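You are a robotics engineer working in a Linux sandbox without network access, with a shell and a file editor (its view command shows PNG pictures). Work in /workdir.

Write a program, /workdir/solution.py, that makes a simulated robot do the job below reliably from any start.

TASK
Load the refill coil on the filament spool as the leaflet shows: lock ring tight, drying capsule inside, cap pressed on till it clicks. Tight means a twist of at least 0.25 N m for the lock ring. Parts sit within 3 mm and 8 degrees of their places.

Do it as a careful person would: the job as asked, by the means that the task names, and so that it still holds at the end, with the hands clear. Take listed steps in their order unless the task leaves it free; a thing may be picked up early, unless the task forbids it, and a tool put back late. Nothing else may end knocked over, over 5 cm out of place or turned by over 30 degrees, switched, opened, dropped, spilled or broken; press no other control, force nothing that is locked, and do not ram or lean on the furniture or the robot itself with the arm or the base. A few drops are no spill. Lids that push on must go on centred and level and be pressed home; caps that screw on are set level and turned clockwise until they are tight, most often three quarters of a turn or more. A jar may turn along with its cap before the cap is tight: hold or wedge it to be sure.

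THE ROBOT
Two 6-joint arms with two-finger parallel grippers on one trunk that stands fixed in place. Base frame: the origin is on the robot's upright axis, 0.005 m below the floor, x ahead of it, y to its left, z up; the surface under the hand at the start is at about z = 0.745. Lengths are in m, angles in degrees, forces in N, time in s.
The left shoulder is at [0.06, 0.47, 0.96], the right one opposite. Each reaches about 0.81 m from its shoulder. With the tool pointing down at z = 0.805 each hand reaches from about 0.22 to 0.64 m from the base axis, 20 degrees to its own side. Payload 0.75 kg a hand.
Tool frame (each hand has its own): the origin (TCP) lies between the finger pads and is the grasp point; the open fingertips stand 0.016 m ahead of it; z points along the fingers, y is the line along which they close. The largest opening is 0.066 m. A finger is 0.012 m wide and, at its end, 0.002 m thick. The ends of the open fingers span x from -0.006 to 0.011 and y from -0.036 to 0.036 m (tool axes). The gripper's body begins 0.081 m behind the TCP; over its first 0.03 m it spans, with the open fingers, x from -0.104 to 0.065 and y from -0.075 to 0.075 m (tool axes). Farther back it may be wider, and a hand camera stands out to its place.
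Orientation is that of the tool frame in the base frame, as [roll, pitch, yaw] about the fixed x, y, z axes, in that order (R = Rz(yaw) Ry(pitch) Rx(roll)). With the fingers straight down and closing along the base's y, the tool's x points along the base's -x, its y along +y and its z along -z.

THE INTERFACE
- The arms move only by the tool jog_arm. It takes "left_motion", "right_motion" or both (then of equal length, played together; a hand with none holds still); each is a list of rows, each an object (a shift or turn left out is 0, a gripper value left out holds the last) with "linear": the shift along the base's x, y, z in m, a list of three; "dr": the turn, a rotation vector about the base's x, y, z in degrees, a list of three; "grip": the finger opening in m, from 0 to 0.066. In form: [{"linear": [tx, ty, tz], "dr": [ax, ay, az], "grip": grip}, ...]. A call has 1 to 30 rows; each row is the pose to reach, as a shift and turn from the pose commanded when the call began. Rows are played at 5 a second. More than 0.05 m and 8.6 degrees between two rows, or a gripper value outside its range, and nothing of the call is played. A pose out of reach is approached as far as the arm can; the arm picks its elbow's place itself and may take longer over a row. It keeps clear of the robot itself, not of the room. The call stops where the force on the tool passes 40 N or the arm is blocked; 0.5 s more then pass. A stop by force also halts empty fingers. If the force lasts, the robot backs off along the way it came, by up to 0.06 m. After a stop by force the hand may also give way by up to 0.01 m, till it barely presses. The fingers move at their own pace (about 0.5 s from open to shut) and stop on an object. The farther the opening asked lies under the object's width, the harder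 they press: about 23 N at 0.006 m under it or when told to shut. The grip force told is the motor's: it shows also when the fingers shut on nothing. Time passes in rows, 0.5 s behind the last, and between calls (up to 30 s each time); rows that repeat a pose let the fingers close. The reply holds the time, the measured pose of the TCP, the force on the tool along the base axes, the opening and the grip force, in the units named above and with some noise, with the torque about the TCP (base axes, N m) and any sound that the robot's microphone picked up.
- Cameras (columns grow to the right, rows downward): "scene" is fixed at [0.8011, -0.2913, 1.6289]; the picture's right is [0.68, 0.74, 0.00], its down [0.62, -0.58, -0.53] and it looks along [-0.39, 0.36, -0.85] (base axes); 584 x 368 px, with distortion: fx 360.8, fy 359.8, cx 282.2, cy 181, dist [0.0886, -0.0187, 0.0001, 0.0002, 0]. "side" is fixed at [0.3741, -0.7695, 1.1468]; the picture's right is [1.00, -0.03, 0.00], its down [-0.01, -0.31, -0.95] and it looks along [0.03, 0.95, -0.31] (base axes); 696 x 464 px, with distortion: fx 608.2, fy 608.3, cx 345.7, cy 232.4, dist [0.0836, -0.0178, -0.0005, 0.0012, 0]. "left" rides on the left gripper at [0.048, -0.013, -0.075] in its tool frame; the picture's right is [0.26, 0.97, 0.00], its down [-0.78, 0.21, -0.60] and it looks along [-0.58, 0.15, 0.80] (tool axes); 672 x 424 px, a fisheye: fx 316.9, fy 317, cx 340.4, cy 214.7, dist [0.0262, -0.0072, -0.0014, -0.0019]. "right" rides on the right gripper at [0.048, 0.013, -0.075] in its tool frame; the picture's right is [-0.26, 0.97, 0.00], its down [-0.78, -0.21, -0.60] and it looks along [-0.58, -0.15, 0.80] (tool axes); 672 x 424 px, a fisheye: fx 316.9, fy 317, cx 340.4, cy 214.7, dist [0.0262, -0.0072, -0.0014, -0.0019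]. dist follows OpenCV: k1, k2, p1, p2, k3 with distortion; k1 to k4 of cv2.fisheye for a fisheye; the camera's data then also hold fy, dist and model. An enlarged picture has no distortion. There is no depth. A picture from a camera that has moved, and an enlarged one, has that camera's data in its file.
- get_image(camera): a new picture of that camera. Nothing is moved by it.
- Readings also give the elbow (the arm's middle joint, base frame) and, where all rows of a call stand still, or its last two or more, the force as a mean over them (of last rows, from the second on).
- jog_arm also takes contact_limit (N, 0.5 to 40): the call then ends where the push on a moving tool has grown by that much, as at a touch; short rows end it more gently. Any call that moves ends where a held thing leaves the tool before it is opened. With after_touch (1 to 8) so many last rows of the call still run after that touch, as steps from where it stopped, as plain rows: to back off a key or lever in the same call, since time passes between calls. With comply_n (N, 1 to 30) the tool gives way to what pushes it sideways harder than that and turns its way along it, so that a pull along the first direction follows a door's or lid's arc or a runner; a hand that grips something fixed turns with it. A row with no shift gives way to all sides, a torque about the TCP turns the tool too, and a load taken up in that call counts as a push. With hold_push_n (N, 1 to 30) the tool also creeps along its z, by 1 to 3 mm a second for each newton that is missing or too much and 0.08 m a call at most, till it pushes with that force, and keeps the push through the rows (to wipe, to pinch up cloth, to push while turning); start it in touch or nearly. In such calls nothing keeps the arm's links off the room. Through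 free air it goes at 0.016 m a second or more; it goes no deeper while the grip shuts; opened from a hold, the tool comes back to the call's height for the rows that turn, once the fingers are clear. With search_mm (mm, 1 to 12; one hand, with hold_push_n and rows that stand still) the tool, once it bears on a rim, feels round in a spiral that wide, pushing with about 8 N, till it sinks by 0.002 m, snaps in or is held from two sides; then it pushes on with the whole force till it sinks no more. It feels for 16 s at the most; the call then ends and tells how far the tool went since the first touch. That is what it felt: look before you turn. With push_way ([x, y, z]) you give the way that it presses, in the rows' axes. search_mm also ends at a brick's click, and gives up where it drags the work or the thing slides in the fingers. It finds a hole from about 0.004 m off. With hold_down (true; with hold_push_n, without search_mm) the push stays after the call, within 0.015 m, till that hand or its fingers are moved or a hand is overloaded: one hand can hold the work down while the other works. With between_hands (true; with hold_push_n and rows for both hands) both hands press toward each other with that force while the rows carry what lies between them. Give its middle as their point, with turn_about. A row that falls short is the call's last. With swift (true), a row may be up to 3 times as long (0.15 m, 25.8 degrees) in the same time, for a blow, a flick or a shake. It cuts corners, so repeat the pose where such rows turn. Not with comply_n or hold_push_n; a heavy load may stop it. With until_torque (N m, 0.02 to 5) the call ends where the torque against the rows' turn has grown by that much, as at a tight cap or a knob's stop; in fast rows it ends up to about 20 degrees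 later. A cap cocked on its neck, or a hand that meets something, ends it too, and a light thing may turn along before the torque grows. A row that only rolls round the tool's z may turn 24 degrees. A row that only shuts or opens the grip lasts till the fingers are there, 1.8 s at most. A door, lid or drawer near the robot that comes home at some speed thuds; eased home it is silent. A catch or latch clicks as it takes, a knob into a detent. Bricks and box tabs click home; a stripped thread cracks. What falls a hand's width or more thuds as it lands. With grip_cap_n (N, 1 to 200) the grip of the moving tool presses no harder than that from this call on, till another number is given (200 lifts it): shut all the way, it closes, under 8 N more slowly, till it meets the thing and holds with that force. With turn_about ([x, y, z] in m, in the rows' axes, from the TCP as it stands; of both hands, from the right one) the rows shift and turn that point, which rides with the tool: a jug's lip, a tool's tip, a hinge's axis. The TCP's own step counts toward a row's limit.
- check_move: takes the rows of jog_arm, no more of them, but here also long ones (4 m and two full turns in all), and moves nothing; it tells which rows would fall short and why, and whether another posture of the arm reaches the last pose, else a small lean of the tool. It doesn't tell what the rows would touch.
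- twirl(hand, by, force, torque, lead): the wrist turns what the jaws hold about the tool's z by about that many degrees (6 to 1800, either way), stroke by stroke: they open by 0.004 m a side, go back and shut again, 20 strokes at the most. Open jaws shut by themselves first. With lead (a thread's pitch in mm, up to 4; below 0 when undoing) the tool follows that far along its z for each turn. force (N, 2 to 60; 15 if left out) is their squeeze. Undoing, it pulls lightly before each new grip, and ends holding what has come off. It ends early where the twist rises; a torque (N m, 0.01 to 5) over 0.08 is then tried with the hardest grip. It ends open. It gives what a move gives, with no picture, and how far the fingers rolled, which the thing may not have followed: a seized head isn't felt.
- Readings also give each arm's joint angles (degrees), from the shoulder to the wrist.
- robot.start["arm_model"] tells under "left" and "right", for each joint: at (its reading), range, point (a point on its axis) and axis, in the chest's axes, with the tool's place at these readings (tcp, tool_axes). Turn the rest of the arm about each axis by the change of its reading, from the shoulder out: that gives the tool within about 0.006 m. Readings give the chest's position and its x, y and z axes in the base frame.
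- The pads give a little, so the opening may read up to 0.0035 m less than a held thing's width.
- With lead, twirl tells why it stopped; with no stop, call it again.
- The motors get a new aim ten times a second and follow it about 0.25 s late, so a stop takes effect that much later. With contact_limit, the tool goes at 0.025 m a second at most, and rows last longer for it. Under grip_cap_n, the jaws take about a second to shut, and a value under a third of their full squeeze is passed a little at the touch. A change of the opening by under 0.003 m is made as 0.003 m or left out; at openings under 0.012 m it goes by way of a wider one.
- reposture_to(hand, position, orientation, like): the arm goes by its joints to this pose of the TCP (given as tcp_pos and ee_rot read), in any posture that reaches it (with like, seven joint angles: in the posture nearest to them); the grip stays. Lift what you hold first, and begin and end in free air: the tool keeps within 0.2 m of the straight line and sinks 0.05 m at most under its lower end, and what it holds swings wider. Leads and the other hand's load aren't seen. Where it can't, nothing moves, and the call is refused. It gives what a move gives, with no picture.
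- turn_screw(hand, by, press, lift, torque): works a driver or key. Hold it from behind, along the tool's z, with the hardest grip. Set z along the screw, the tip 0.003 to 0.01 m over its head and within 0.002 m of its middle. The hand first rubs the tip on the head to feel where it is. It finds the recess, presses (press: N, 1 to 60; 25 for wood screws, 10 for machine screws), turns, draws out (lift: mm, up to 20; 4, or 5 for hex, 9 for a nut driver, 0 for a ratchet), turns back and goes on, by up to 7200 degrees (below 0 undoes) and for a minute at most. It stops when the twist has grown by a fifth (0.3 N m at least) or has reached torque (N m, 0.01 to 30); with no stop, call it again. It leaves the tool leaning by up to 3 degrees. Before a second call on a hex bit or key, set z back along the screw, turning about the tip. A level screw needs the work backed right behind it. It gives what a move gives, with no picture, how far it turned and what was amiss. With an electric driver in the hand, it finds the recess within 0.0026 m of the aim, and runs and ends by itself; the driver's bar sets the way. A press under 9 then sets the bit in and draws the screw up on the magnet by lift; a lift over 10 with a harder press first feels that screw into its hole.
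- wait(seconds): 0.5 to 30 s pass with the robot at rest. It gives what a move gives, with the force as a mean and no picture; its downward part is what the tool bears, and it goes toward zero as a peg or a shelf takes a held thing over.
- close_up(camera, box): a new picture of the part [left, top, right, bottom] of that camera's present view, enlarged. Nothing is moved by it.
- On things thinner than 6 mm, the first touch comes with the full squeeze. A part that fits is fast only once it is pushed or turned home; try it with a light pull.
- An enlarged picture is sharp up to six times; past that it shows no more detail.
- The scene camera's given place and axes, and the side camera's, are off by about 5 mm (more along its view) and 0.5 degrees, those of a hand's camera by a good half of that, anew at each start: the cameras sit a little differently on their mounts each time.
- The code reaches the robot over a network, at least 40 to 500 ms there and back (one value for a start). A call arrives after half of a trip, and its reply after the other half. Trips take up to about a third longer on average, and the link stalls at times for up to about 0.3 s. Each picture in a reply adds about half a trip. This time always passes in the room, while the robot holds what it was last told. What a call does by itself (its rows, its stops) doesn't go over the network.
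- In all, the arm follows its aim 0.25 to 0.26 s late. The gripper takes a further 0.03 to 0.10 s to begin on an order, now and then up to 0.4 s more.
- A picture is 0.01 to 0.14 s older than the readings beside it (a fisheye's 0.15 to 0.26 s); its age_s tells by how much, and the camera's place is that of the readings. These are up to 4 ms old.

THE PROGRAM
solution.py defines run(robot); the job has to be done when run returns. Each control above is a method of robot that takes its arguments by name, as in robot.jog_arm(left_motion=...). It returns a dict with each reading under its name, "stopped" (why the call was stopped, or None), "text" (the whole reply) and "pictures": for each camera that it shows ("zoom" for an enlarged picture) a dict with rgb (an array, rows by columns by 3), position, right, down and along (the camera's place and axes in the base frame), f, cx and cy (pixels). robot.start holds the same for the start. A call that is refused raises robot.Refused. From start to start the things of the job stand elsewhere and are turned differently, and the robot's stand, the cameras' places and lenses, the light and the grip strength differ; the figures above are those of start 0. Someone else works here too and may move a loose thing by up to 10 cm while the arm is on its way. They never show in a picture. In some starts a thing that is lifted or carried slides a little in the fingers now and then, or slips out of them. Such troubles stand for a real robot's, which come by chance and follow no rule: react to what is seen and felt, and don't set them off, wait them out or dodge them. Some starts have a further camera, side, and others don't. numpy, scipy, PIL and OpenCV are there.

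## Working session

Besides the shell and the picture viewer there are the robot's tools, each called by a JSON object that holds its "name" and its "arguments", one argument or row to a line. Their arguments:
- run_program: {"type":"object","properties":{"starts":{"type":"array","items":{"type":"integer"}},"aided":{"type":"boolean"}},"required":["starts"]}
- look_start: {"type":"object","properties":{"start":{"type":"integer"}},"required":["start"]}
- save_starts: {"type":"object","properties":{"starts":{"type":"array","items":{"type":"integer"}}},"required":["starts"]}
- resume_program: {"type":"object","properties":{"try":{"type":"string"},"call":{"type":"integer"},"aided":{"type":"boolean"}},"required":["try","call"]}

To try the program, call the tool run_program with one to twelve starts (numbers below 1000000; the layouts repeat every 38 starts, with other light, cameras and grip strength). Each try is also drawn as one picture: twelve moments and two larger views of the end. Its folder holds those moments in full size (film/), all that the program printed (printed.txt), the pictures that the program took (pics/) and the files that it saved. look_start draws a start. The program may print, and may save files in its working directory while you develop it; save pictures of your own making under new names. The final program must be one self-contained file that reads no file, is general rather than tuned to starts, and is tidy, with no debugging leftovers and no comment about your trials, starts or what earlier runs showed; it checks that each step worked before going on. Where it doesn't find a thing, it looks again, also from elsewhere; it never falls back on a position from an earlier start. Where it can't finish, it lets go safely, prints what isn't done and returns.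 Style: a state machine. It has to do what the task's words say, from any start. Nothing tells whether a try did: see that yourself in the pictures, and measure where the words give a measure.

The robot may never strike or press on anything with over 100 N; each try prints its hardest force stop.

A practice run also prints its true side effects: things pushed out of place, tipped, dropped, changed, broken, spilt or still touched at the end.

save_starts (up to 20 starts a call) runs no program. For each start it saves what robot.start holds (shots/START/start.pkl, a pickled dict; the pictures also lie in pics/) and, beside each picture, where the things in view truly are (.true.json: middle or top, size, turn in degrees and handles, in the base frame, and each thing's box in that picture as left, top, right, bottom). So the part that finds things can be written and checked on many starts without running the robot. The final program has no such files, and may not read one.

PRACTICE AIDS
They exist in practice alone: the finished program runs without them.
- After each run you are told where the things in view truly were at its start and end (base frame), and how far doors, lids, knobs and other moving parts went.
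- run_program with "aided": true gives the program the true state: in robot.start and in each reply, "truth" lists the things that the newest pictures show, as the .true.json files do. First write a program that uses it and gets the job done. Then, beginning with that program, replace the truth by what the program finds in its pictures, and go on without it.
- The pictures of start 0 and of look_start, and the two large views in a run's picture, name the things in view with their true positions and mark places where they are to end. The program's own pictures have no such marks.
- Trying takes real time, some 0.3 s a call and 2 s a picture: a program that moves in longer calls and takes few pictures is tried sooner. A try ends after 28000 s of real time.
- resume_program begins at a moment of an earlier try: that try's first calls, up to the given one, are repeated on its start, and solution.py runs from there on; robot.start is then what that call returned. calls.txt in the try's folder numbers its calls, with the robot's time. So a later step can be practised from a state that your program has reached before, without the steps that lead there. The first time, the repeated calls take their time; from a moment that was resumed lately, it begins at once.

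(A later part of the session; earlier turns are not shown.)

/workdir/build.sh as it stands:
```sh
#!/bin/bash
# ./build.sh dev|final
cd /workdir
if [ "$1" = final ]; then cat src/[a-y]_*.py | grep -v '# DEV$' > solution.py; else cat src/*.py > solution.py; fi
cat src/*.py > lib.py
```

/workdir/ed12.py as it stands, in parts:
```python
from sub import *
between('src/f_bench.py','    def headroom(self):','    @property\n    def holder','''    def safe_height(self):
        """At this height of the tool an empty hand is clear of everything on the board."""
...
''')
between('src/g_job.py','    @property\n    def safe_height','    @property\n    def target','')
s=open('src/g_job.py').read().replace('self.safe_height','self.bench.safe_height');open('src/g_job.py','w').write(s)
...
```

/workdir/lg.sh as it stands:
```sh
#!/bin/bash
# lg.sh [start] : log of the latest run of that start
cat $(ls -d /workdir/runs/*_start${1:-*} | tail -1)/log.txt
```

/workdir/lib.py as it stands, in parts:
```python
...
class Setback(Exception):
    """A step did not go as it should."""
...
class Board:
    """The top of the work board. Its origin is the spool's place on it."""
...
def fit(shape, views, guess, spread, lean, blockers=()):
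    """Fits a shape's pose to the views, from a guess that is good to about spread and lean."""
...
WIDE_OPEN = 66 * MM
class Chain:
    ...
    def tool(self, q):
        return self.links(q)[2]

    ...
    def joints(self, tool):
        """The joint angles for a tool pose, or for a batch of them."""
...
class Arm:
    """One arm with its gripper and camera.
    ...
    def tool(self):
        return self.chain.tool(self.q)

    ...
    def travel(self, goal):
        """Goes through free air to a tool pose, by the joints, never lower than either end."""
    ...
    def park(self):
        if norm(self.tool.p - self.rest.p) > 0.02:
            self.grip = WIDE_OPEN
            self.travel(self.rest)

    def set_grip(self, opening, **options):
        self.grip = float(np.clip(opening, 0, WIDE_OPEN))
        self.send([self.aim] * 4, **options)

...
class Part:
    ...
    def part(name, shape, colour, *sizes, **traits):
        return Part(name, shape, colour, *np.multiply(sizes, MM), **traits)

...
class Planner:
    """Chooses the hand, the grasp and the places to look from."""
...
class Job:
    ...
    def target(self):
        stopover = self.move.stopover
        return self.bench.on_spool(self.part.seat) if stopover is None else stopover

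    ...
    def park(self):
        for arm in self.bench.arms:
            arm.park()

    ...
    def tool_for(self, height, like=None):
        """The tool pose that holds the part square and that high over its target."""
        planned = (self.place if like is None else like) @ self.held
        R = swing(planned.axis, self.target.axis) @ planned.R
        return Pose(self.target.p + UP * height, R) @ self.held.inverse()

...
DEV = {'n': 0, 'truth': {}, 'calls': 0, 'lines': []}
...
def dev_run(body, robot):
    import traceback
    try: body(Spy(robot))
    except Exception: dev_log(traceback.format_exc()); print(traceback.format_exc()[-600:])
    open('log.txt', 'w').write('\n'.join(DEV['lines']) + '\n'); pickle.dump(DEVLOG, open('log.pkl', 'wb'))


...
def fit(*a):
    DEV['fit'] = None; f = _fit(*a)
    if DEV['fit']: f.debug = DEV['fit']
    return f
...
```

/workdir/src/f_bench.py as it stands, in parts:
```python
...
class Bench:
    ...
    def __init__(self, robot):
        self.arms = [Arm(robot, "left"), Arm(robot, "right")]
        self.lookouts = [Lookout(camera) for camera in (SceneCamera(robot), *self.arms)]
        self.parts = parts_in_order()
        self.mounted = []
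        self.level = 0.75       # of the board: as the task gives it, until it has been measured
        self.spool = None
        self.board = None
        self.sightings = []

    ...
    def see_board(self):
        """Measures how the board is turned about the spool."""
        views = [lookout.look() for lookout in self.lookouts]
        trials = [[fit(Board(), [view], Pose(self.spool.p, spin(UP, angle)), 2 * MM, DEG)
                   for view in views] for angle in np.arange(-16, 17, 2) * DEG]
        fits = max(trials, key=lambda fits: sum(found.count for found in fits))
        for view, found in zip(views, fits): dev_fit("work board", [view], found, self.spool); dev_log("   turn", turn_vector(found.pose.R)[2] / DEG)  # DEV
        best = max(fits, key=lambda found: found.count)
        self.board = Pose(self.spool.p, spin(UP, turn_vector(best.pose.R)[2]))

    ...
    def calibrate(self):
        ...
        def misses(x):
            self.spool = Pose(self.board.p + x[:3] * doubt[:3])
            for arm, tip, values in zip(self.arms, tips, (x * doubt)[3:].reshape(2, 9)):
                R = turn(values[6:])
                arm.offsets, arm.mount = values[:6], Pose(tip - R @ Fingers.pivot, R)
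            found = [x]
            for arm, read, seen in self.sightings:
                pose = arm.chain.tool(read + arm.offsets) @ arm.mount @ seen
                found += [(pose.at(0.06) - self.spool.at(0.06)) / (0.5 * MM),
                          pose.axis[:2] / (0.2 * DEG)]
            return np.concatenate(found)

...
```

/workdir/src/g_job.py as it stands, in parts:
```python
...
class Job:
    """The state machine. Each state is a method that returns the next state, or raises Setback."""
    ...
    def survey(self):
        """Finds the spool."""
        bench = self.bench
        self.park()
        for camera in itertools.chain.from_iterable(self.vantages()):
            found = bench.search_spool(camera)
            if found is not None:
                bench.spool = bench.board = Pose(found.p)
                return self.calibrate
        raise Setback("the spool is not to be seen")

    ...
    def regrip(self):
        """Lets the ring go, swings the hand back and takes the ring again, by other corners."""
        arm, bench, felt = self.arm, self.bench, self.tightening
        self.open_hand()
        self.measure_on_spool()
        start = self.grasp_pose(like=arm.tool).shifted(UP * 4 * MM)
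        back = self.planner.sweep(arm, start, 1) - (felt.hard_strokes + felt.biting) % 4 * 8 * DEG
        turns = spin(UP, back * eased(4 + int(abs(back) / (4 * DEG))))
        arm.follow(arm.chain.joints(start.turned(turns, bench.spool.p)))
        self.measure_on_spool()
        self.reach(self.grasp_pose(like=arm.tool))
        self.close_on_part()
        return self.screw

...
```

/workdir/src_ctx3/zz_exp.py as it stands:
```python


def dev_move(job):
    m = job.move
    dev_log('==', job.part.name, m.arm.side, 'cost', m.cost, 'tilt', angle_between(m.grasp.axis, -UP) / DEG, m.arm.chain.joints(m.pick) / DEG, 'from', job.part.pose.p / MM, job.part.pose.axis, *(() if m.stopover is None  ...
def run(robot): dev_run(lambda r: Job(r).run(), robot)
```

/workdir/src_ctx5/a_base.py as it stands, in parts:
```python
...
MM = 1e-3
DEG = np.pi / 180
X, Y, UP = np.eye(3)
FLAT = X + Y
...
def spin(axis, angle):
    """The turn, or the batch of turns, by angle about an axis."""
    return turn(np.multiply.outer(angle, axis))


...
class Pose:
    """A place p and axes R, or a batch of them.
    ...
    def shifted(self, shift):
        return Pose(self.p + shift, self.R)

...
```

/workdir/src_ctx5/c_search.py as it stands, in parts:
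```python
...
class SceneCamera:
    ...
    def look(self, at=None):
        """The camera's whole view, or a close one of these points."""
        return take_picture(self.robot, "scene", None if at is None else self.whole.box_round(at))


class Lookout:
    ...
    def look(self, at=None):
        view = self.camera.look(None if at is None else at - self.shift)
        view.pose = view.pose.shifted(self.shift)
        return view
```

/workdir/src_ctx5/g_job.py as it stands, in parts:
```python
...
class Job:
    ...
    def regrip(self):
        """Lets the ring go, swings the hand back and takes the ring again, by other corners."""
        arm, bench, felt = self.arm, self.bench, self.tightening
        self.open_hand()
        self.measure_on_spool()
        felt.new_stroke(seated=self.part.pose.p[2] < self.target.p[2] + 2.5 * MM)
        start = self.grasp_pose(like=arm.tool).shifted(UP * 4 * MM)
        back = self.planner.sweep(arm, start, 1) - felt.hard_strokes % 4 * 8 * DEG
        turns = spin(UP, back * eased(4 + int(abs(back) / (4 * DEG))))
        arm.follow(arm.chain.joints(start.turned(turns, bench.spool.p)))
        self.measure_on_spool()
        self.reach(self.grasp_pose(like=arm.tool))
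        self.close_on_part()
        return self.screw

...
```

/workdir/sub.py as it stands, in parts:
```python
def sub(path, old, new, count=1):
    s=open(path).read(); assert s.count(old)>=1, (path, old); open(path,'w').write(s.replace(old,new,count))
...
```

```bash
cd /workdir && python3 - <<'E'
from sub import *
p='src/g_job.py'
sub(p,'''- (felt.hard_strokes + felt.biting) % 4 * 8 * DEG''','''- felt.hard_strokes % 4 * 8 * DEG''')
sub(p,'''                bench.spool = bench.board = Pose(found.p)
''','''                bench.spool = bench.surveyed = Pose(found.p)
                bench.board = bench.board or bench.spool
''')
p='src/f_bench.py'
sub(p,'''        self.board = None
''','''        self.surveyed = None    # the spool as it was found before the arms were calibrated
        self.board = None
''')
sub(p,'self.spool = Pose(self.board.p + x[:3] * doubt[:3])','self.spool = self.surveyed.shifted(x[:3] * doubt[:3])')
sub(p,'''        """Measures how the board is turned about the spool."""
        views = [lookout.look() for lookout in self.lookouts]
        trials = [[fit(Board(), [view], Pose(self.spool.p, spin(UP, angle)), 2 * MM, DEG)''','''        """Measures how the board is turned about the place where the spool stood first."""
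        origin = self.spool.p + (self.board.p - self.surveyed.p) * FLAT
        views = [lookout.look() for lookout in self.lookouts]
        trials = [[fit(Board(), [view], Pose(origin, spin(UP, angle)), 2 * MM, DEG)''')
sub(p,'self.board = Pose(self.spool.p, spin(UP, turn_vector','self.board = Pose(origin, spin(UP, turn_vector')
E
cat > zz_draw.py <<'E'

Arm.LIFTS = 1.72
_h = Planner.heaviness
Planner.heaviness = lambda self, arm, part, place: (min(_h(self, arm, part, place)[0], 0.3) if np.isfinite(_h(self, arm, part, place)[0]) else np.inf, 0)
_np = Job.next_part
def next_part(self):
    return None if self.bench.mounted else _np(self)
Job.next_part = next_part
def run(robot): dev_run(lambda r: Job(r).run(), robot)
E
cp zz_draw.py src/zz_exp.py; ./build.sh dev; cat src/a_base.py src/c_search.py
```

```text
"""Loads a refill coil on the filament spool: coil, flange, lock ring, drying capsule, cap.

All parts are bodies of revolution. They are found by colour and outline, and measured by fitting
their edges in the hand cameras. The arms are steered joint by joint, allowing for their play.
A state machine (class Job) runs the steps and checks each one before the next.
"""
import itertools
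from contextlib import suppress
from dataclasses import dataclass

import cv2
import numpy as np
from scipy import ndimage
from scipy.optimize import least_squares
from scipy.spatial.transform import Rotation

MM = 1e-3
DEG = np.pi / 180
X, Y, UP = np.eye(3)
FLAT = X + Y


class Setback(Exception):
    """A step did not go as it should."""


# ---------------------------------------------------------------------------------------------
# Geometry
# ---------------------------------------------------------------------------------------------

def norm(v):
    return np.linalg.norm(v, axis=-1)


def unit(v):
    return v / (norm(v)[..., None] + 1e-12)


def ramp(x, low, high):
    """0 at low, 1 at high, clipped beyond them."""
    return np.clip((x - low) / (high - low), 0, 1)


def turn(vector):
    return Rotation.from_rotvec(vector).as_matrix()


def turn_vector(matrix):
    return Rotation.from_matrix(matrix).as_rotvec()


def angle_between(a, b):
    return np.arctan2(norm(np.cross(a, b)), a @ b)


def swing(a, b):
    """The shortest turn that takes direction a to direction b."""
    axis = np.cross(a, b)
    if norm(axis) < 1e-9:
        axis = np.cross(a, X if abs(a[0]) < 0.9 else Y)
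    return turn(unit(axis) * angle_between(a, b))


def spin(axis, angle):
    """The turn, or the batch of turns, by angle about an axis."""
    return turn(np.multiply.outer(angle, axis))


def grid(*spans):
    return np.stack(np.meshgrid(*spans, indexing="ij"), -1).reshape(-1, len(spans))


class Pose:
    """A place p and axes R, or a batch of them.

    For a part, p is the middle of its foot and z its own axis.
    """

    def __init__(self, p=(0, 0, 0), R=None):
        self.p = np.array(p, float)
        self.R = np.eye(3) if R is None else np.array(R, float)

    def __matmul__(self, other):
        return Pose((self.R @ other.p[..., None])[..., 0] + self.p, self.R @ other.R)

    def __getitem__(self, index):
        return Pose(self.p[index], self.R[index])

    @staticmethod
    def batch(poses):
        return Pose(np.concatenate([pose.p.reshape(-1, 3) for pose in poses]),
                    np.concatenate([pose.R.reshape(-1, 3, 3) for pose in poses]))

    @property
    def axis(self):
        return self.R[..., 2]

    def inverse(self):
        return Pose(-self.R.T @ self.p, self.R.T)

    def apply(self, points):
        place = self.p[:, None] if self.p.ndim > 1 else self.p
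        return np.asarray(points, float) @ np.swapaxes(self.R, -1, -2) + place

    def local(self, points):
        return (np.asarray(points, float) - self.p) @ self.R

    def at(self, height):
        return self.p + height * self.axis

    def shifted(self, shift):
        return Pose(self.p + shift, self.R)

    def turned(self, R, about):
        return Pose(R @ (self.p - about) + about, R @ self.R)

    def toward(self, other, share):
        """The pose, or the batch of poses, that share of the way to the other one."""
        return Pose(self.p + np.multiply.outer(share, other.p - self.p),
                    spin(turn_vector(other.R @ self.R.T), share) @ self.R)


# ---------------------------------------------------------------------------------------------
# Finding things
# ---------------------------------------------------------------------------------------------

MAP_CELL = 2.5 * MM
MAP = np.stack(np.meshgrid(np.arange(0.12, 0.85, MAP_CELL), np.arange(-0.7, 0.7, MAP_CELL), [0],
                           indexing="ij"), -1)[:, :, 0]


def likely_places(views, shape, colour, level):
    """The places on a level where the views show a patch like this thing, the best first."""
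    total, count = 0, 0
    for view in views:
        uv = view.project(MAP + UP * level)
        shown = view.shows(uv)
        total, count = total + shown * sample(likeness(view.rgb, colour), uv), count + shown
    off = norm(grid(range(-40, 41), range(-40, 41))).reshape(81, 81) * MAP_CELL
    inside = (shape.section == colour).any(0).take((off / shape.CELL).astype(int), mode="clip")
    outside = np.abs(off - max(shape.radius + 15 * MM, 45 * MM)) < 8 * MM
    score = cv2.filter2D(total / np.maximum(count, 1), -1,
                         inside / inside.sum() - outside / outside.sum())
    peaks = (score > 0.12) & (score == ndimage.maximum_filter(score, 31))
    return MAP[peaks][np.argsort(-score[peaks])]


def resting(shape, place, lean=0, heading=0):
    """The pose of a shape that rests on a place with its axis leaning that way."""
    R = spin(UP, heading) @ spin(Y, lean)
    rise = abs(np.cos(lean)) * shape.pivot[2] + np.sin(lean) * shape.radius
    return Pose(place + rise * UP - R @ shape.pivot, R)


def squared(pose):
    """The same pose of a body of revolution, with its y axis level."""
    axis = pose.axis
    return Pose(pose.p, spin(UP, np.arctan2(axis[1], axis[0])) @ spin(Y, angle_between(axis, UP)))


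class SceneCamera:
    def __init__(self, robot):
        self.robot = robot
        self.whole = View(robot.start["pictures"]["scene"])

    def look(self, at=None):
        """The camera's whole view, or a close one of these points."""
        return take_picture(self.robot, "scene", None if at is None else self.whole.box_round(at))


class Lookout:
    """A camera at rest, the scene's or a parked hand's, with the shift that corrects its place."""

    def __init__(self, camera):
        self.camera = camera
        self.shift = np.zeros(3)

    def look(self, at=None):
        view = self.camera.look(None if at is None else at - self.shift)
        view.pose = view.pose.shifted(self.shift)
        return view
```

{"name": "run_program", "arguments": {
  "starts": [160,87,92],
  "aided": true
}}

```text
start 160: the program ran to its end; ended at 162 s after 110 calls; force stops 0; side effects: none; picture: runs/033_start160/film.png
truly, at the start (base frame, m): refill coil middle [0.629, 0.2, 0.759], turned 179.0 degrees; spool flange middle [0.587, -0.239, 0.751], turned -119.0 degrees; drying capsule middle [0.476, 0.114, 0.773], turned -96.0 degrees; lock ring middle [0.475, 0.042, 0.746], turned 66.0 degrees; stem cap middle [0.452, 0.177, 0.752], turned 115.0 degrees; work board middle [0.554, -0.004, 0.742], turned -96.0 degrees; spool half middle [0.599, -0.009, 0.781], turned -96.0 degrees
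truly, at the end (base frame, m): refill coil middle [0.599, -0.01, 0.763], turned -173.0 degrees; spool flange middle [0.587, -0.239, 0.751], turned -119.0 degrees; drying capsule middle [0.476, 0.114, 0.773], turned -96.0 degrees; lock ring middle [0.475, 0.042, 0.746], turned 66.0 degrees; stem cap middle [0.452, 0.177, 0.752], turned 115.0 degrees; spool half middle [0.599, -0.009, 0.781], turned -96.0 degrees; work board middle [0.554, -0.004, 0.742], turned -96.0 degrees; spool leaflet middle [0.867, -0.108, 0.863], turned -99.0 degrees

start 87: the program ran to its end; ended at 196 s after 112 calls; force stops 0; side effects: none; picture: runs/033_start87/film.png
truly, at the start (base frame, m): refill coil middle [0.591, 0.153, 0.763], turned 43.0 degrees; spool flange middle [0.607, -0.262, 0.755], turned 80.0 degrees; drying capsule middle [0.439, 0.051, 0.777], turned -85.0 degrees; lock ring middle [0.444, -0.069, 0.75], turned -85.0 degrees; stem cap middle [0.372, -0.236, 0.754], turned -103.0 degrees; work board middle [0.538, -0.051, 0.746], turned -85.0 degrees; spool half middle [0.582, -0.048, 0.785], turned -85.0 degrees
truly, at the end (base frame, m): refill coil middle [0.583, -0.049, 0.767], turned 58.0 degrees; spool flange middle [0.607, -0.262, 0.755], turned 80.0 degrees; drying capsule middle [0.439, 0.051, 0.777], turned -85.0 degrees; lock ring middle [0.444, -0.069, 0.75], turned -85.0 degrees; stem cap middle [0.372, -0.236, 0.754], turned -103.0 degrees; spool half middle [0.583, -0.048, 0.785], turned -86.0 degrees; work board middle [0.538, -0.051, 0.746], turned -85.0 degrees; spool leaflet middle [0.873, -0.032, 0.868], turned -87.0 degrees

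start 92: the program ran to its end; ended at 357 s after 214 calls; force stops 0; side effects: none; picture: runs/033_start92/film.png
truly, at the start (base frame, m): refill coil middle [0.527, 0.152, 0.771], turned 165.0 degrees; spool flange middle [0.514, -0.308, 0.763], turned -169.0 degrees; drying capsule middle [0.426, -0.086, 0.785], turned -68.0 degrees; lock ring middle [0.404, -0.142, 0.758], turned 6.0 degrees; stem cap middle [0.305, -0.217, 0.761], turned 11.0 degrees; work board middle [0.491, -0.1, 0.754], turned -92.0 degrees; spool half middle [0.536, -0.102, 0.793], turned -92.0 degrees
truly, at the end (base frame, m): refill coil middle [0.539, -0.136, 0.775], turned 95.0 degrees; spool flange middle [0.514, -0.308, 0.763], turned -169.0 degrees; drying capsule middle [0.426, -0.086, 0.785], turned -68.0 degrees; lock ring middle [0.405, -0.142, 0.758], turned 6.0 degrees; stem cap middle [0.305, -0.217, 0.761], turned 11.0 degrees; spool half middle [0.539, -0.137, 0.793], turned -94.0 degrees; work board middle [0.491, -0.1, 0.754], turned -92.0 degrees; spool leaflet middle [0.815, -0.01, 0.875], turned -82.0 degrees
carry: the refill coil cannot be set down as it is held
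carry: the refill coil cannot be set down as it is held
```

```bash
cd /workdir && for s in 160 87; do ./lg.sh $s | grep -A9 "width" | cut -c1-150 | sed 's/ sup / /; s/ err / e/'; done; ./lg.sh 92 | grep -v search | awk '$1>=85 && $1<=125' | cut -c1-150| sed 's/ sup / /; s/ err / e/'
```

```text
 89    width 40.3 off [ 0.3  -0.31  0.17]
 89 ## draw_in
 90 ## lift
 92   f052 refill coil 0.85 n 277 col 0.32 e0.15 p [-1.89 -4.39  4.79] lean [0.7  5.87] T [0.553, 0.238, 0.858] 6 177.0
 93   f053 refill coil 0.84 n 271 col 0.32 e0.15 p [ 0.04 -0.09 -0.  ] lean [0.67 5.9 ] T [0.553, 0.238, 0.858] 6 177.0
 93 ## carry
 95   f054 refill coil 0.89 n 288 col 0.30 e0.14 p [ 0.14  0.35 -0.11] lean [ 0.39 -0.77] T [0.597, -0.006, 0.86] 1 -173.0
 96   f055 stack 0.77 n 751 col 0.88 e0.07 p [-0.11  0.08  0.  ] lean [-0.11  0.63] T [0.599, -0.009, 0.781] 0 -96.0
 96   stem support 0.796 82
 96 ## insert
 91    width 40.9 off [-0.1   0.96 -3.27]
 91 ## draw_in
 92 ## lift
 94   f052 refill coil 0.90 n 322 col 0.36 e0.12 p [-4.29  2.44 -0.9 ] lean [-0.43  0.45] T [0.525, 0.192, 0.863] 1 38.0
 95   f053 refill coil 0.90 n 323 col 0.36 e0.12 p [-0.02  0.01 -0.  ] lean [-0.42  0.45] T [0.525, 0.192, 0.863] 1 38.0
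 95 ## carry
 97   f054 refill coil 0.85 n 302 col 0.35 e0.13 p [-0.15  0.03 -0.18] lean [ 0.16 -0.57] T [0.581, -0.046, 0.865] 1 59.0
 98   f055 stack 0.72 n 700 col 0.70 e0.07 p [-0.02  0.19  0.  ] lean [-0.06 -0.38] T [0.582, -0.048, 0.785] 0 -85.0
 98   stem support 0.663 69
 98 ## insert
 85   f050 stack 0.11 n 103 col 0.78 e0.27 p [10.13 -5.15  0.  ] lean [ 0.57 -0.49] T [0.536, -0.102, 0.793] 0 -92.0
 85 ## approach
 87 ## grip
 89   f052 refill coil 0.88 n 475 col 0.35 e0.07 p [ 0.28  0.03 -0.46] lean [0.25 0.03] T [0.527, 0.152, 0.771] 0 165.0
 91   f053 refill coil 0.94 n 377 col 0.37 e0.12 p [ 0.04 -0.18 -0.09] lean [0.35 0.08] T [0.527, 0.152, 0.771] 0 165.0
 93    width 39.9 off [-0.45 -0.11 -1.08]
 93 ## draw_in
 93 ## lift
 95   f054 refill coil 0.90 n 314 col 0.34 e0.11 p [-3.3   1.06  1.33] lean [1.4  1.95] T [0.524, 0.157, 0.868] 2 162.0
 96   f055 refill coil 0.91 n 318 col 0.34 e0.11 p [-0.02  0.01  0.02] lean [1.42 1.97] T [0.524, 0.157, 0.868] 2 162.0
 96 ## carry
 98   f056 refill coil 0.94 n 322 col 0.35 e0.11 p [-0.21 -0.67  0.54] lean [ 0.24 -0.2 ] T [0.534, -0.1, 0.871] 1 -158.0
 99   f057 stack 0.10 n 95 col 0.66 e0.16 p [-8.13  0.56  0.  ] lean [0.54 0.57] T [0.539, -0.136, 0.793] 0 -94.0
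100   f058 stack 0.09 n 71 col 0.79 e0.39 p [ 9.87 -6.58  0.  ] lean [-0.3  -0.08] T [0.539, -0.136, 0.793] 0 -94.0
102   f059 stack 0.36 n 238 col 0.59 e0.42 p [-3.37 -0.79  1.48] lean [-1.7  -1.67] T [0.539, -0.136, 0.793] 0 -94.0
103   f060 stack 0.75 n 739 col 0.79 e0.32 p [ 0.19 -1.   -0.14] lean [-0.03 -0.15] T [0.539, -0.136, 0.793] 0 -94.0
103   stem support 0.677 128
104   f061 stack 0.76 n 825 col 0.80 e0.06 p [-0.04 -0.02  0.  ] lean [-0.04 -0.19] T [0.539, -0.136, 0.793] 0 -94.0
104   stem support 0.693 160
104 ## carry
104 #### SETBACK the refill coil cannot be set down as it is held
104 ## recover
104 ## lift
107   f062 refill coil 0.90 n 293 col 0.41 e0.10 p [ 2.62 -3.57 -0.81] lean [ 30.69 -23.22] T [0.39, -0.01, 0.917] 42 -157.0
108   f063 refill coil 0.90 n 293 col 0.41 e0.10 p [ 0.03 -0.05  0.01] lean [ 30.68 -23.16] T [0.39, -0.01, 0.917] 42 -157.0
108 ## carry
108 #### SETBACK the refill coil cannot be set down as it is held
108 ## recover
108 ## put_back
109 ## set_down
110    h 20 miss [ 0.79  2.02 -0.82] F [ 0.72  0.17 -2.11] w 37.7
111    h 16 miss [-0.54  2.44 -2.41] F [-2.98  1.24 -2.22] w 37.7
112    h 12 miss [-0.65  1.99 -1.54] F [-2.38  1.06 -2.29] w 37.7
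113    h 8 miss [ 0.84  2.51 -2.46] F [-0.94  0.63 -2.96] w 37.7
114    h 1 miss [ 0.98  2.04 -0.68] F [-3.37  2.18 -0.85] w 37.7
115    h -4 miss [2.14 1.07 4.67] F [-7.01  3.54  4.89] w 37.7
118 ## locate
120   f064 stack 0.81 n 934 col 0.86 e0.06 p [ 0.08 -0.1  -0.  ] lean [-0.03 -0.22] T [0.539, -0.136, 0.793] 0 -94.0
120   stem support 0.886 264
```

```bash
cd /workdir && cat zz_drop.py; for d in runs/031_start153 runs/028_start98 runs/026_start87 runs/025_start59 runs/025_start64; do echo $d; grep -B3 -A14 "SETBACK.*left the tool" $d/log.txt | grep -E "SETBACK|f[0-9]+ (refill|spool fl|search refill|search spool|stack)" | sed 's/ sup.* T / T /' | cut -c1-110 | awk '{k=$3 $4 $5; if (k!=last) print; last=k}' | head -8; done
```

```text
class DropJob(Job):
    def __init__(s, robot):
        super().__init__(robot)
        s.rng = np.random.default_rng(int(abs(robot.start['pictures']['scene']['position'][0]) * 1e4))
        s.dropped = set()
    def hover(s):
        if s.part.name not in s.dropped:
            s.dropped.add(s.part.name); arm = s.arm
            goal = s.tool_for(s.bench.carry_level - s.target.p[2])
            mid = arm.tool.toward(goal, s.rng.uniform(0.1, 1))
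            arm.travel(mid); arm.set_grip(WIDE_OPEN); s.robot.wait(seconds=3); s.robot.get_image(camera='scene')
            t = DEV['truth'].get(s.part.name)
            raise Setback('test drop %s: %s %s' % (s.part.name, (t['centre'] - s.bench.spool.p) / MM // 1, t['tilt']))
        super().hover()
def run(robot): dev_run(lambda r: DropJob(r).run(), robot)
runs/031_start153
 89 #### SETBACK the left arm stopped: stopped in row 11 (left hand): the held thing left the tool; the comman
 95   f051 stack T [0.59, 0.08, 0.797] 0 -87.0
100   f052 search refill coil T [0.526, 0.272, 0.775] 0 -121.0
103   f054 search spool flange T [0.634, -0.142, 0.766] 0 116.0
202   f106 spool flange T [0.446, -0.069, 0.869] 0 143.0
203 #### SETBACK the left arm stopped: stopped in row 12 (left hand): the held thing left the tool; the comman
209   f107 stack T [0.589, 0.08, 0.797] 0 -87.0
216   f109 search spool flange T [0.527, -0.001, 0.795] 30 139.0
runs/028_start98
159   f088 spool flange T [0.44, -0.312, 0.844] 3 -93.0
160 #### SETBACK the right arm stopped: stopped in row 9 (right hand): the held thing left the tool; the comma
166   f089 stack T [0.455, -0.118, 0.781] 0 -95.0
171   f090 search spool flange T [0.464, -0.212, 0.782] 32 -74.0
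runs/026_start87
 83   f045 refill coil T [0.589, 0.154, 0.858] 0 41.0
 84 #### SETBACK the left arm stopped: stopped in row 10 (left hand): the held thing left the tool; the comman
 89   f046 stack T [0.582, -0.048, 0.785] 0 -85.0
 95   f047 search refill coil T [0.596, 0.107, 0.763] 0 49.0
 98   f050 search spool flange T [0.607, -0.262, 0.755] 0 80.0
runs/025_start59
168   f084 spool flange T [0.479, -0.117, 0.863] 0 -87.0
169 #### SETBACK the right arm stopped: stopped in row 13 (right hand): the held thing left the tool; the comm
175   f085 stack T [0.471, 0.043, 0.794] 0 -86.0
181   f086 search spool flange T [0.471, 0.043, 0.801] 0 -56.0
runs/025_start64
181   f090 spool flange T [0.475, -0.029, 0.86] 0 -2.0
182 #### SETBACK the left arm stopped: stopped in row 11 (left hand): the held thing left the tool; the comman
187   f091 stack T [0.49, 0.115, 0.788] 0 -87.0
192   f093 search spool flange T [0.53, 0.017, 0.779] 23 19.0
```

```bash
cd /workdir && cat > zz_drop2.py <<'E'

import time
class DropJob(Job):
    def __init__(s, robot):
        super().__init__(robot)
        s.rng = np.random.default_rng(int(time.time() * 1000) % 100000)
        s.dropped = {}
    def hover(s):
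        n = s.dropped.get(s.part.name, 0)
        if n < 1 and s.move.stopover is None:
            s.dropped[s.part.name] = n + 1; arm = s.arm
            goal = s.tool_for(s.bench.carry_level - s.target.p[2])
            q0, q1 = arm.q, arm.chain.joints(goal)
            mid = arm.chain.tool(q0 + (q1 - q0) * s.rng.uniform(0.3, 1))
            arm.travel(mid); arm.set_grip(WIDE_OPEN); s.robot.wait(seconds=3); s.robot.get_image(camera='scene')
            t = DEV['truth'].get(s.part.name)
            raise Setback('test drop %s: %s %s' % (s.part.name, (t['centre'] - s.bench.spool.p) / MM // 1, t['tilt']))
        super().hover()
    def next_part(s):
        if len(s.bench.mounted) == 2:
            s.park(); s.robot.get_image(camera='scene')
            print('TWO DONE', [DEV['truth'][p.name]['tilt'] for p in s.bench.loose]); return None
        return super().next_part()
def run(robot): dev_run(lambda r: DropJob(r).run(), robot)
E
cp zz_drop2.py src/zz_exp.py; ./build.sh dev
```

```text
(no output)
```

{"name": "run_program", "arguments": {
  "starts": [190,191,192,193,194,198,199,201,203,207,210,214],
  "aided": true
}}

```text
start 190: the program ran to its end; ended at 449 s after 236 calls; force stops 0; side effects: none; picture: runs/034_start190/film.png
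truly, at the start (base frame, m): refill coil middle [0.446, 0.358, 0.773], turned -12.0 degrees; spool flange middle [0.541, -0.153, 0.764], turned -71.0 degrees; drying capsule middle [0.34, 0.167, 0.786], turned -85.0 degrees; lock ring middle [0.345, 0.047, 0.759], turned -85.0 degrees; stem cap middle [0.325, -0.138, 0.766], turned -12.0 degrees; work board middle [0.439, 0.065, 0.755], turned -85.0 degrees; spool half middle [0.484, 0.068, 0.795], turned -85.0 degrees
truly, at the end (base frame, m): refill coil middle [0.484, 0.068, 0.777], turned -22.0 degrees; spool flange middle [0.484, 0.068, 0.801], turned 8.0 degrees; drying capsule middle [0.34, 0.167, 0.786], turned -85.0 degrees; lock ring middle [0.345, 0.047, 0.759], turned -85.0 degrees; stem cap middle [0.325, -0.138, 0.766], turned -12.0 degrees
carry: test drop refill coil: [ -9. 189.  20.] 0
carry: test drop spool flange: [  38. -103.   33.] 23
TWO DONE [0, 0, 0]

start 191: the program ran to its end; ended at 434 s after 311 calls; force stops 0; side effects: none; picture: runs/034_start191/film.png
truly, at the start (base frame, m): refill coil middle [0.533, 0.284, 0.769], turned -119.0 degrees; spool flange middle [0.634, -0.141, 0.76], turned 116.0 degrees; drying capsule middle [0.467, 0.133, 0.782], turned 36.0 degrees; lock ring middle [0.451, 0.062, 0.755], turned -87.0 degrees; stem cap middle [0.38, 0.048, 0.762], turned -6.0 degrees; work board middle [0.545, 0.078, 0.751], turned -87.0 degrees; spool half middle [0.59, 0.08, 0.791], turned -87.0 degrees
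truly, at the end (base frame, m): refill coil middle [0.59, 0.081, 0.773], turned -130.0 degrees; spool flange middle [0.59, 0.081, 0.797], turned -165.0 degrees; drying capsule middle [0.467, 0.133, 0.782], turned 36.0 degrees; lock ring middle [0.451, 0.062, 0.755], turned -87.0 degrees; stem cap middle [0.38, 0.048, 0.762], turned -6.0 degrees
carry: test drop refill coil: [-22. 141.  19.] 0
plan: neither hand can get at the spool flange
carry: test drop spool flange: [-69. -84.  31.] 22
TWO DONE [0, 0, 0]

start 192: the program ran to its end; ended at 364 s after 239 calls; force stops 0; side effects: none; picture: runs/034_start192/film.png
truly, at the start (base frame, m): refill coil middle [0.506, 0.224, 0.759], turned -136.0 degrees; spool flange middle [0.488, -0.272, 0.751], turned 161.0 degrees; drying capsule middle [0.405, 0.066, 0.773], turned -75.0 degrees; lock ring middle [0.349, -0.091, 0.746], turned 93.0 degrees; stem cap middle [0.301, 0.08, 0.752], turned 127.0 degrees; work board middle [0.451, -0.049, 0.742], turned -95.0 degrees; spool half middle [0.496, -0.052, 0.781], turned -95.0 degrees
truly, at the end (base frame, m): refill coil middle [0.498, -0.056, 0.763], turned -111.0 degrees; spool flange middle [0.498, -0.055, 0.788], turned -126.0 degrees; drying capsule middle [0.405, 0.065, 0.773], turned -75.0 degrees; lock ring middle [0.349, -0.092, 0.746], turned 93.0 degrees; stem cap middle [0.301, 0.08, 0.752], turned 127.0 degrees
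carry: test drop refill coil: [  2. 137.  32.] 2
carry: test drop spool flange: [  1. -86.  50.] 31
TWO DONE [0, 0, 0]

start 193: the program ran to its end; ended at 461 s after 303 calls; force stops 0; side effects: none; picture: runs/034_start193/film.png
truly, at the start (base frame, m): refill coil middle [0.562, 0.298, 0.765], turned -121.0 degrees; spool flange middle [0.583, -0.166, 0.756], turned -75.0 degrees; drying capsule middle [0.438, -0.019, 0.778], turned 53.0 degrees; lock ring middle [0.434, 0.047, 0.751], turned -94.0 degrees; stem cap middle [0.391, 0.186, 0.758], turned -51.0 degrees; work board middle [0.529, 0.05, 0.747], turned -94.0 degrees; spool half middle [0.574, 0.047, 0.786], turned -94.0 degrees
truly, at the end (base frame, m): refill coil middle [0.573, 0.047, 0.769], turned -150.0 degrees; spool flange middle [0.573, 0.047, 0.793], turned 24.0 degrees; drying capsule middle [0.438, -0.019, 0.778], turned 53.0 degrees; lock ring middle [0.434, 0.047, 0.751], turned -94.0 degrees; stem cap middle [0.391, 0.186, 0.758], turned -51.0 degrees
carry: test drop refill coil: [  7. 170.  19.] 0
grip: the refill coil is not where it was
carry: test drop spool flange: [   4. -102.   40.] 31
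TWO DONE [0, 0, 0]

start 194: the program ran to its end; ended at 360 s after 238 calls; force stops 0; side effects: none; picture: runs/034_start194/film.png
truly, at the start (base frame, m): refill coil middle [0.406, 0.283, 0.772], turned -49.0 degrees; spool flange middle [0.546, -0.184, 0.763], turned -32.0 degrees; drying capsule middle [0.391, 0.087, 0.785], turned -52.0 degrees; lock ring middle [0.36, 0.015, 0.758], turned -86.0 degrees; stem cap middle [0.273, 0.032, 0.762], turned 107.0 degrees; work board middle [0.454, 0.031, 0.754], turned -86.0 degrees; spool half middle [0.499, 0.034, 0.793], turned -86.0 degrees
truly, at the end (base frame, m): refill coil middle [0.498, 0.033, 0.776], turned -61.0 degrees; spool flange middle [0.498, 0.034, 0.8], turned 31.0 degrees; drying capsule middle [0.391, 0.087, 0.785], turned -52.0 degrees; lock ring middle [0.36, 0.015, 0.758], turned -86.0 degrees; stem cap middle [0.273, 0.032, 0.762], turned 107.0 degrees
carry: test drop refill coil: [-47. 178.  19.] 0
carry: test drop spool flange: [  41. -123.   27.] 20
TWO DONE [0, 0, 19]

start 198: the program ran to its end; ended at 454 s after 304 calls; force stops 0; side effects: none; picture: runs/034_start198/film.png
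truly, at the start (base frame, m): refill coil middle [0.629, 0.2, 0.765], turned 179.0 degrees; spool flange middle [0.587, -0.239, 0.756], turned -119.0 degrees; drying capsule middle [0.476, 0.114, 0.778], turned -96.0 degrees; lock ring middle [0.475, 0.042, 0.751], turned 66.0 degrees; stem cap middle [0.452, 0.177, 0.758], turned 115.0 degrees; work board middle [0.554, -0.004, 0.747], turned -96.0 degrees; spool half middle [0.599, -0.009, 0.787], turned -96.0 degrees
truly, at the end (base frame, m): refill coil middle [0.602, 0.06, 0.806], turned -175.0 degrees; spool flange middle [0.587, -0.239, 0.756], turned -119.0 degrees; drying capsule middle [0.476, 0.114, 0.778], turned -96.0 degrees; lock ring middle [0.475, 0.042, 0.751], turned 66.0 degrees; stem cap middle [0.452, 0.177, 0.758], turned 115.0 degrees
carry: test drop refill coil: [ 0. 72. 62.] 41
plan: neither hand can get at the refill coil
plan: neither hand can get at the refill coil
plan: neither hand can get at the refill coil
plan: neither hand can get at the refill coil
plan: neither hand can get at the refill coil
plan: neither hand can get at the refill coil
plan: neither hand can get at the refill coil
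plan: neither hand can get at the refill coil
Not done: refill coil, spool flange, lock ring, drying capsule, stem cap

start 199: the program ran to its end; ended at 403 s after 229 calls; force stops 0; side effects: none; picture: runs/034_start199/film.png
truly, at the start (base frame, m): refill coil middle [0.524, 0.28, 0.776], turned 25.0 degrees; spool flange middle [0.621, -0.201, 0.767], turned 156.0 degrees; drying capsule middle [0.446, 0.131, 0.789], turned -88.0 degrees; lock ring middle [0.457, 0.04, 0.762], turned -28.0 degrees; stem cap middle [0.459, -0.183, 0.769], turned -56.0 degrees; work board middle [0.539, 0.024, 0.758], turned -88.0 degrees; spool half middle [0.584, 0.026, 0.798], turned -88.0 degrees
truly, at the end (base frame, m): refill coil middle [0.585, 0.027, 0.78], turned 36.0 degrees; spool flange middle [0.586, 0.027, 0.804], turned -143.0 degrees; drying capsule middle [0.446, 0.131, 0.789], turned -88.0 degrees; lock ring middle [0.457, 0.04, 0.762], turned -28.0 degrees; stem cap middle [0.459, -0.183, 0.769], turned -56.0 degrees
carry: test drop refill coil: [ 6. -2. 25.] 0
carry: test drop spool flange: [ -23. -109.   32.] 22
TWO DONE [0, 0, 0]

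start 201: the program ran to its end; ended at 488 s after 261 calls; force stops 0; side effects: none; picture: runs/034_start201/film.png
truly, at the start (base frame, m): refill coil middle [0.591, 0.153, 0.771], turned 43.0 degrees; spool flange middle [0.607, -0.262, 0.763], turned 80.0 degrees; drying capsule middle [0.439, 0.051, 0.785], turned -85.0 degrees; lock ring middle [0.444, -0.069, 0.758], turned -85.0 degrees; stem cap middle [0.372, -0.236, 0.761], turned -103.0 degrees; work board middle [0.538, -0.051, 0.754], turned -85.0 degrees; spool half middle [0.583, -0.047, 0.793], turned -85.0 degrees
truly, at the end (base frame, m): refill coil middle [0.581, -0.047, 0.775], turned 66.0 degrees; spool flange middle [0.581, -0.046, 0.8], turned 119.0 degrees; drying capsule middle [0.439, 0.051, 0.785], turned -85.0 degrees; lock ring middle [0.444, -0.069, 0.758], turned -85.0 degrees; stem cap middle [0.372, -0.235, 0.761], turned -103.0 degrees
carry: test drop refill coil: [ 1. -8. 31.] 8
grip: something keeps the fingers from the refill coil
carry: test drop spool flange: [  19. -102.   31.] 24
TWO DONE [0, 0, 20]

start 203: the program ran to its end; ended at 387 s after 242 calls; force stops 0; side effects: none; picture: runs/034_start203/film.png
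truly, at the start (base frame, m): refill coil middle [0.561, 0.261, 0.774], turned -125.0 degrees; spool flange middle [0.521, -0.19, 0.766], turned -96.0 degrees; drying capsule middle [0.458, 0.131, 0.788], turned -159.0 degrees; lock ring middle [0.399, -0.028, 0.761], turned -102.0 degrees; stem cap middle [0.357, -0.13, 0.767], turned -167.0 degrees; work board middle [0.495, 0.008, 0.757], turned -96.0 degrees; spool half middle [0.54, 0.004, 0.796], turned -96.0 degrees
truly, at the end (base frame, m): refill coil middle [0.539, 0.004, 0.778], turned -157.0 degrees; spool flange middle [0.54, 0.004, 0.803], turned -46.0 degrees; drying capsule middle [0.458, 0.131, 0.788], turned -159.0 degrees; lock ring middle [0.399, -0.028, 0.761], turned -102.0 degrees; stem cap middle [0.357, -0.13, 0.767], turned -167.0 degrees
carry: test drop refill coil: [ 22. 123.  21.] 2
carry: test drop spool flange: [ -2. -16.  86.] 34
TWO DONE [0, 0, 0]

start 207: the program ran to its end; ended at 384 s after 271 calls; force stops 0; side effects: none; picture: runs/034_start207/film.png
truly, at the start (base frame, m): refill coil middle [0.552, 0.086, 0.766], turned 117.0 degrees; spool flange middle [0.588, -0.355, 0.757], turned -59.0 degrees; drying capsule middle [0.456, -0.088, 0.779], turned 53.0 degrees; lock ring middle [0.429, -0.182, 0.752], turned -155.0 degrees; stem cap middle [0.339, -0.21, 0.756], turned -2.0 degrees; work board middle [0.527, -0.147, 0.748], turned -96.0 degrees; spool half middle [0.572, -0.152, 0.787], turned -96.0 degrees
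truly, at the end (base frame, m): refill coil middle [0.572, -0.152, 0.77], turned 105.0 degrees; spool flange middle [0.572, -0.152, 0.794], turned 4.0 degrees; drying capsule middle [0.456, -0.088, 0.779], turned 53.0 degrees; lock ring middle [0.429, -0.182, 0.752], turned -155.0 degrees; stem cap middle [0.339, -0.21, 0.756], turned -2.0 degrees; work board middle [0.527, -0.147, 0.748], turned -96.0 degrees; spool half middle [0.571, -0.152, 0.787], turned -96.0 degrees
carry: test drop refill coil: [-94. 150.  29.] 8
carry: test drop spool flange: [ 17. -79.  44.] 35
TWO DONE [0, 0, 20]

start 210: the program ran to its end; ended at 448 s after 253 calls; force stops 0; side effects: none; picture: runs/034_start210/film.png
truly, at the start (base frame, m): refill coil middle [0.549, 0.203, 0.766], turned 45.0 degrees; spool flange middle [0.35, -0.241, 0.758], turned -105.0 degrees; drying capsule middle [0.409, 0.08, 0.78], turned -55.0 degrees; lock ring middle [0.372, -0.07, 0.753], turned -124.0 degrees; stem cap middle [0.382, 0.171, 0.759], turned 65.0 degrees; spool half middle [0.509, -0.035, 0.788], turned -96.0 degrees; work board middle [0.465, -0.03, 0.749], turned -96.0 degrees; spool leaflet middle [0.774, -0.044, 0.871], turned -89.0 degrees
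truly, at the end (base frame, m): refill coil middle [0.528, 0.022, 0.81], turned 31.0 degrees; spool flange middle [0.35, -0.241, 0.758], turned -105.0 degrees; drying capsule middle [0.409, 0.08, 0.78], turned -55.0 degrees; lock ring middle [0.372, -0.07, 0.753], turned -124.0 degrees; stem cap middle [0.382, 0.171, 0.759], turned 65.0 degrees
carry: test drop refill coil: [20. 64. 62.] 46
plan: neither hand can get at the refill coil
plan: neither hand can get at the refill coil
plan: neither hand can get at the refill coil
plan: neither hand can get at the refill coil
plan: neither hand can get at the refill coil
plan: neither hand can get at the refill coil
plan: neither hand can get at the refill coil
plan: neither hand can get at the refill coil
Not done: refill coil, spool flange, lock ring, drying capsule, stem cap

start 214: the program ran to its end; ended at 442 s after 298 calls; force stops 0; side effects: none; picture: runs/034_start214/film.png
truly, at the start (base frame, m): refill coil middle [0.541, 0.082, 0.777], turned -152.0 degrees; spool flange middle [0.561, -0.356, 0.769], turned -96.0 degrees; drying capsule middle [0.485, -0.116, 0.791], turned -102.0 degrees; lock ring middle [0.443, -0.207, 0.764], turned 20.0 degrees; stem cap middle [0.398, -0.289, 0.77], turned -129.0 degrees; work board middle [0.536, -0.157, 0.76], turned -96.0 degrees; spool half middle [0.581, -0.162, 0.799], turned -96.0 degrees
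truly, at the end (base frame, m): refill coil middle [0.586, -0.159, 0.781], turned 140.0 degrees; spool flange middle [0.586, -0.159, 0.806], turned -49.0 degrees; drying capsule middle [0.486, -0.116, 0.791], turned -103.0 degrees; lock ring middle [0.443, -0.207, 0.764], turned 20.0 degrees; stem cap middle [0.398, -0.289, 0.77], turned -129.0 degrees; work board middle [0.537, -0.157, 0.76], turned -96.0 degrees; spool half middle [0.585, -0.159, 0.799], turned -96.0 degrees
carry: test drop refill coil: [-88. 143.  29.] 8
grip: the refill coil is not where it was
carry: test drop spool flange: [   2. -138.   26.] 18
TWO DONE [0, 0, 0]
```

```bash
cd /workdir && for s in 198 210; do ./lg.sh $s | grep "search refill" | tail -3 | cut -c1-170; done; ./lg.sh 191 | grep -E "search spool fl|==|SETBACK|calib" | cut -c1-190 | tail -16; ls runs/034_start210/film | tail -3; python3 -c "
import cv2,numpy as np,glob
a=[cv2.imread(f'runs/034_start{s}/film.png')[600:] for s in (198,210)]
cv2.imwrite('tmp/m1.png',np.vstack(a))"
```

```text
291   f199 search refill coil sup 0.61 n 275 col 0.56 err 1.41 p [604.91  43.45 790.68] lean [-3.77 37.8 ] T [0.602, 0.06, 0.806] 41 -175.0
291   f200 search refill coil sup 0.95 n 601 col 0.55 err 0.37 p [607.09  40.46 789.16] lean [-3.46 37.73] T [0.602, 0.06, 0.806] 41 -175.0
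291   f201 search refill coil sup 0.89 n 385 col 0.37 err 0.60 p [608.59  47.15 787.21] lean [-3.24 38.43] T [0.602, 0.06, 0.806] 41 -175.0
241   f153 search refill coil sup 0.90 n 386 col 0.58 err 0.96 p [519.99  -2.66 792.11] lean [13.71 38.48] T [0.528, 0.022, 0.81] 46 31.0
241   f154 search refill coil sup 0.89 n 468 col 0.47 err 0.52 p [522.56  -1.65 796.85] lean [14.29 38.45] T [0.528, 0.022, 0.81] 46 31.0
241   f155 search refill coil sup 0.81 n 330 col 0.35 err 0.81 p [523.75   3.83 794.57] lean [14.35 38.36] T [0.528, 0.022, 0.81] 46 31.0
179   f095 search spool flange sup 0.74 n 490 col 0.96 err 1.77 p [ 627.26 -138.88  745.86] lean [ 0.05 -0.81] T [0.634, -0.141, 0.76] 0 116.0
179   f096 search spool flange sup 0.68 n 556 col 0.91 err 0.92 p [ 629.03 -140.05  749.31] lean [-0.03  0.19] T [0.634, -0.141, 0.76] 0 116.0
179   f097 search spool flange sup 0.71 n 555 col 0.79 err 0.56 p [ 629.28 -138.21  748.7 ] lean [ 0.04 -0.18] T [0.634, -0.141, 0.76] 0 116.0
187 == spool flange right cost 2.209 tilt 30.0 [29.96 56.45 57.42  1.45 36.09 -2.3 ] from [ 629.28 -138.21  748.7 ] [ 0. -0.  1.] STOPOVER [437.13 -66.78 749.44] [0. 0. 1.]
195   f110 search spool flange sup 0.72 n 512 col 0.93 err 0.16 p [ 628.59 -139.64  749.75] lean [0.42 0.35] T [0.634, -0.141, 0.76] 0 116.0
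223   f116 search spool flange sup 0.51 n 331 col 0.90 err 2.79 p [438.07 -64.89 746.24] lean [ 0.02 -0.82] T [0.443, -0.066, 0.76] 0 156.0
223   f117 search spool flange sup 0.64 n 344 col 0.86 err 0.75 p [438.12 -63.59 749.95] lean [0.01 0.1 ] T [0.443, -0.066, 0.76] 0 156.0
223   f118 search spool flange sup 0.76 n 549 col 0.85 err 0.60 p [439.08 -65.36 749.1 ] lean [ 0.19 -0.17] T [0.443, -0.066, 0.76] 0 156.0
231 == spool flange left cost 0.161 tilt 35.0 [-55.2   53.54  65.17   3.62  26.62  -5.65] from [439.08 -65.36 749.1 ] [ 0. -0.  1.]
238   f131 search spool flange sup 0.73 n 523 col 0.98 err 0.17 p [437.4  -64.19 748.95] lean [ 0.   -0.04] T [0.443, -0.066, 0.76] 0 156.0
250 #### SETBACK test drop spool flange: [-69. -84.  31.] 22
262   f136 search spool flange sup 0.73 n 478 col 0.90 err 1.77 p [513.17   0.2  766.91] lean [-15.97 -15.41] T [0.515, -0.002, 0.781] 22 163.0
262   f137 search spool flange sup 0.75 n 563 col 0.91 err 0.79 p [514.24   2.02 769.8 ] lean [-16.04 -14.64] T [0.515, -0.002, 0.781] 22 163.0
262   f138 search spool flange sup 0.70 n 530 col 0.91 err 0.65 p [513.55   3.47 769.86] lean [-15.75 -15.17] T [0.515, -0.002, 0.781] 22 163.0
270 == spool flange left cost 0.158 tilt 35.0 [-49.46  51.79  64.27  15.91  32.23  13.61] from [514.24   2.02 769.8 ] [-0.28 -0.26  0.93]
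277   f151 search spool flange sup 0.74 n 524 col 0.97 err 0.18 p [512.84   3.78 771.08] lean [-15.68 -15.06] T [0.515, -0.002, 0.781] 22 163.0
09_329s.png
10_390s.png
11_448s.png
```

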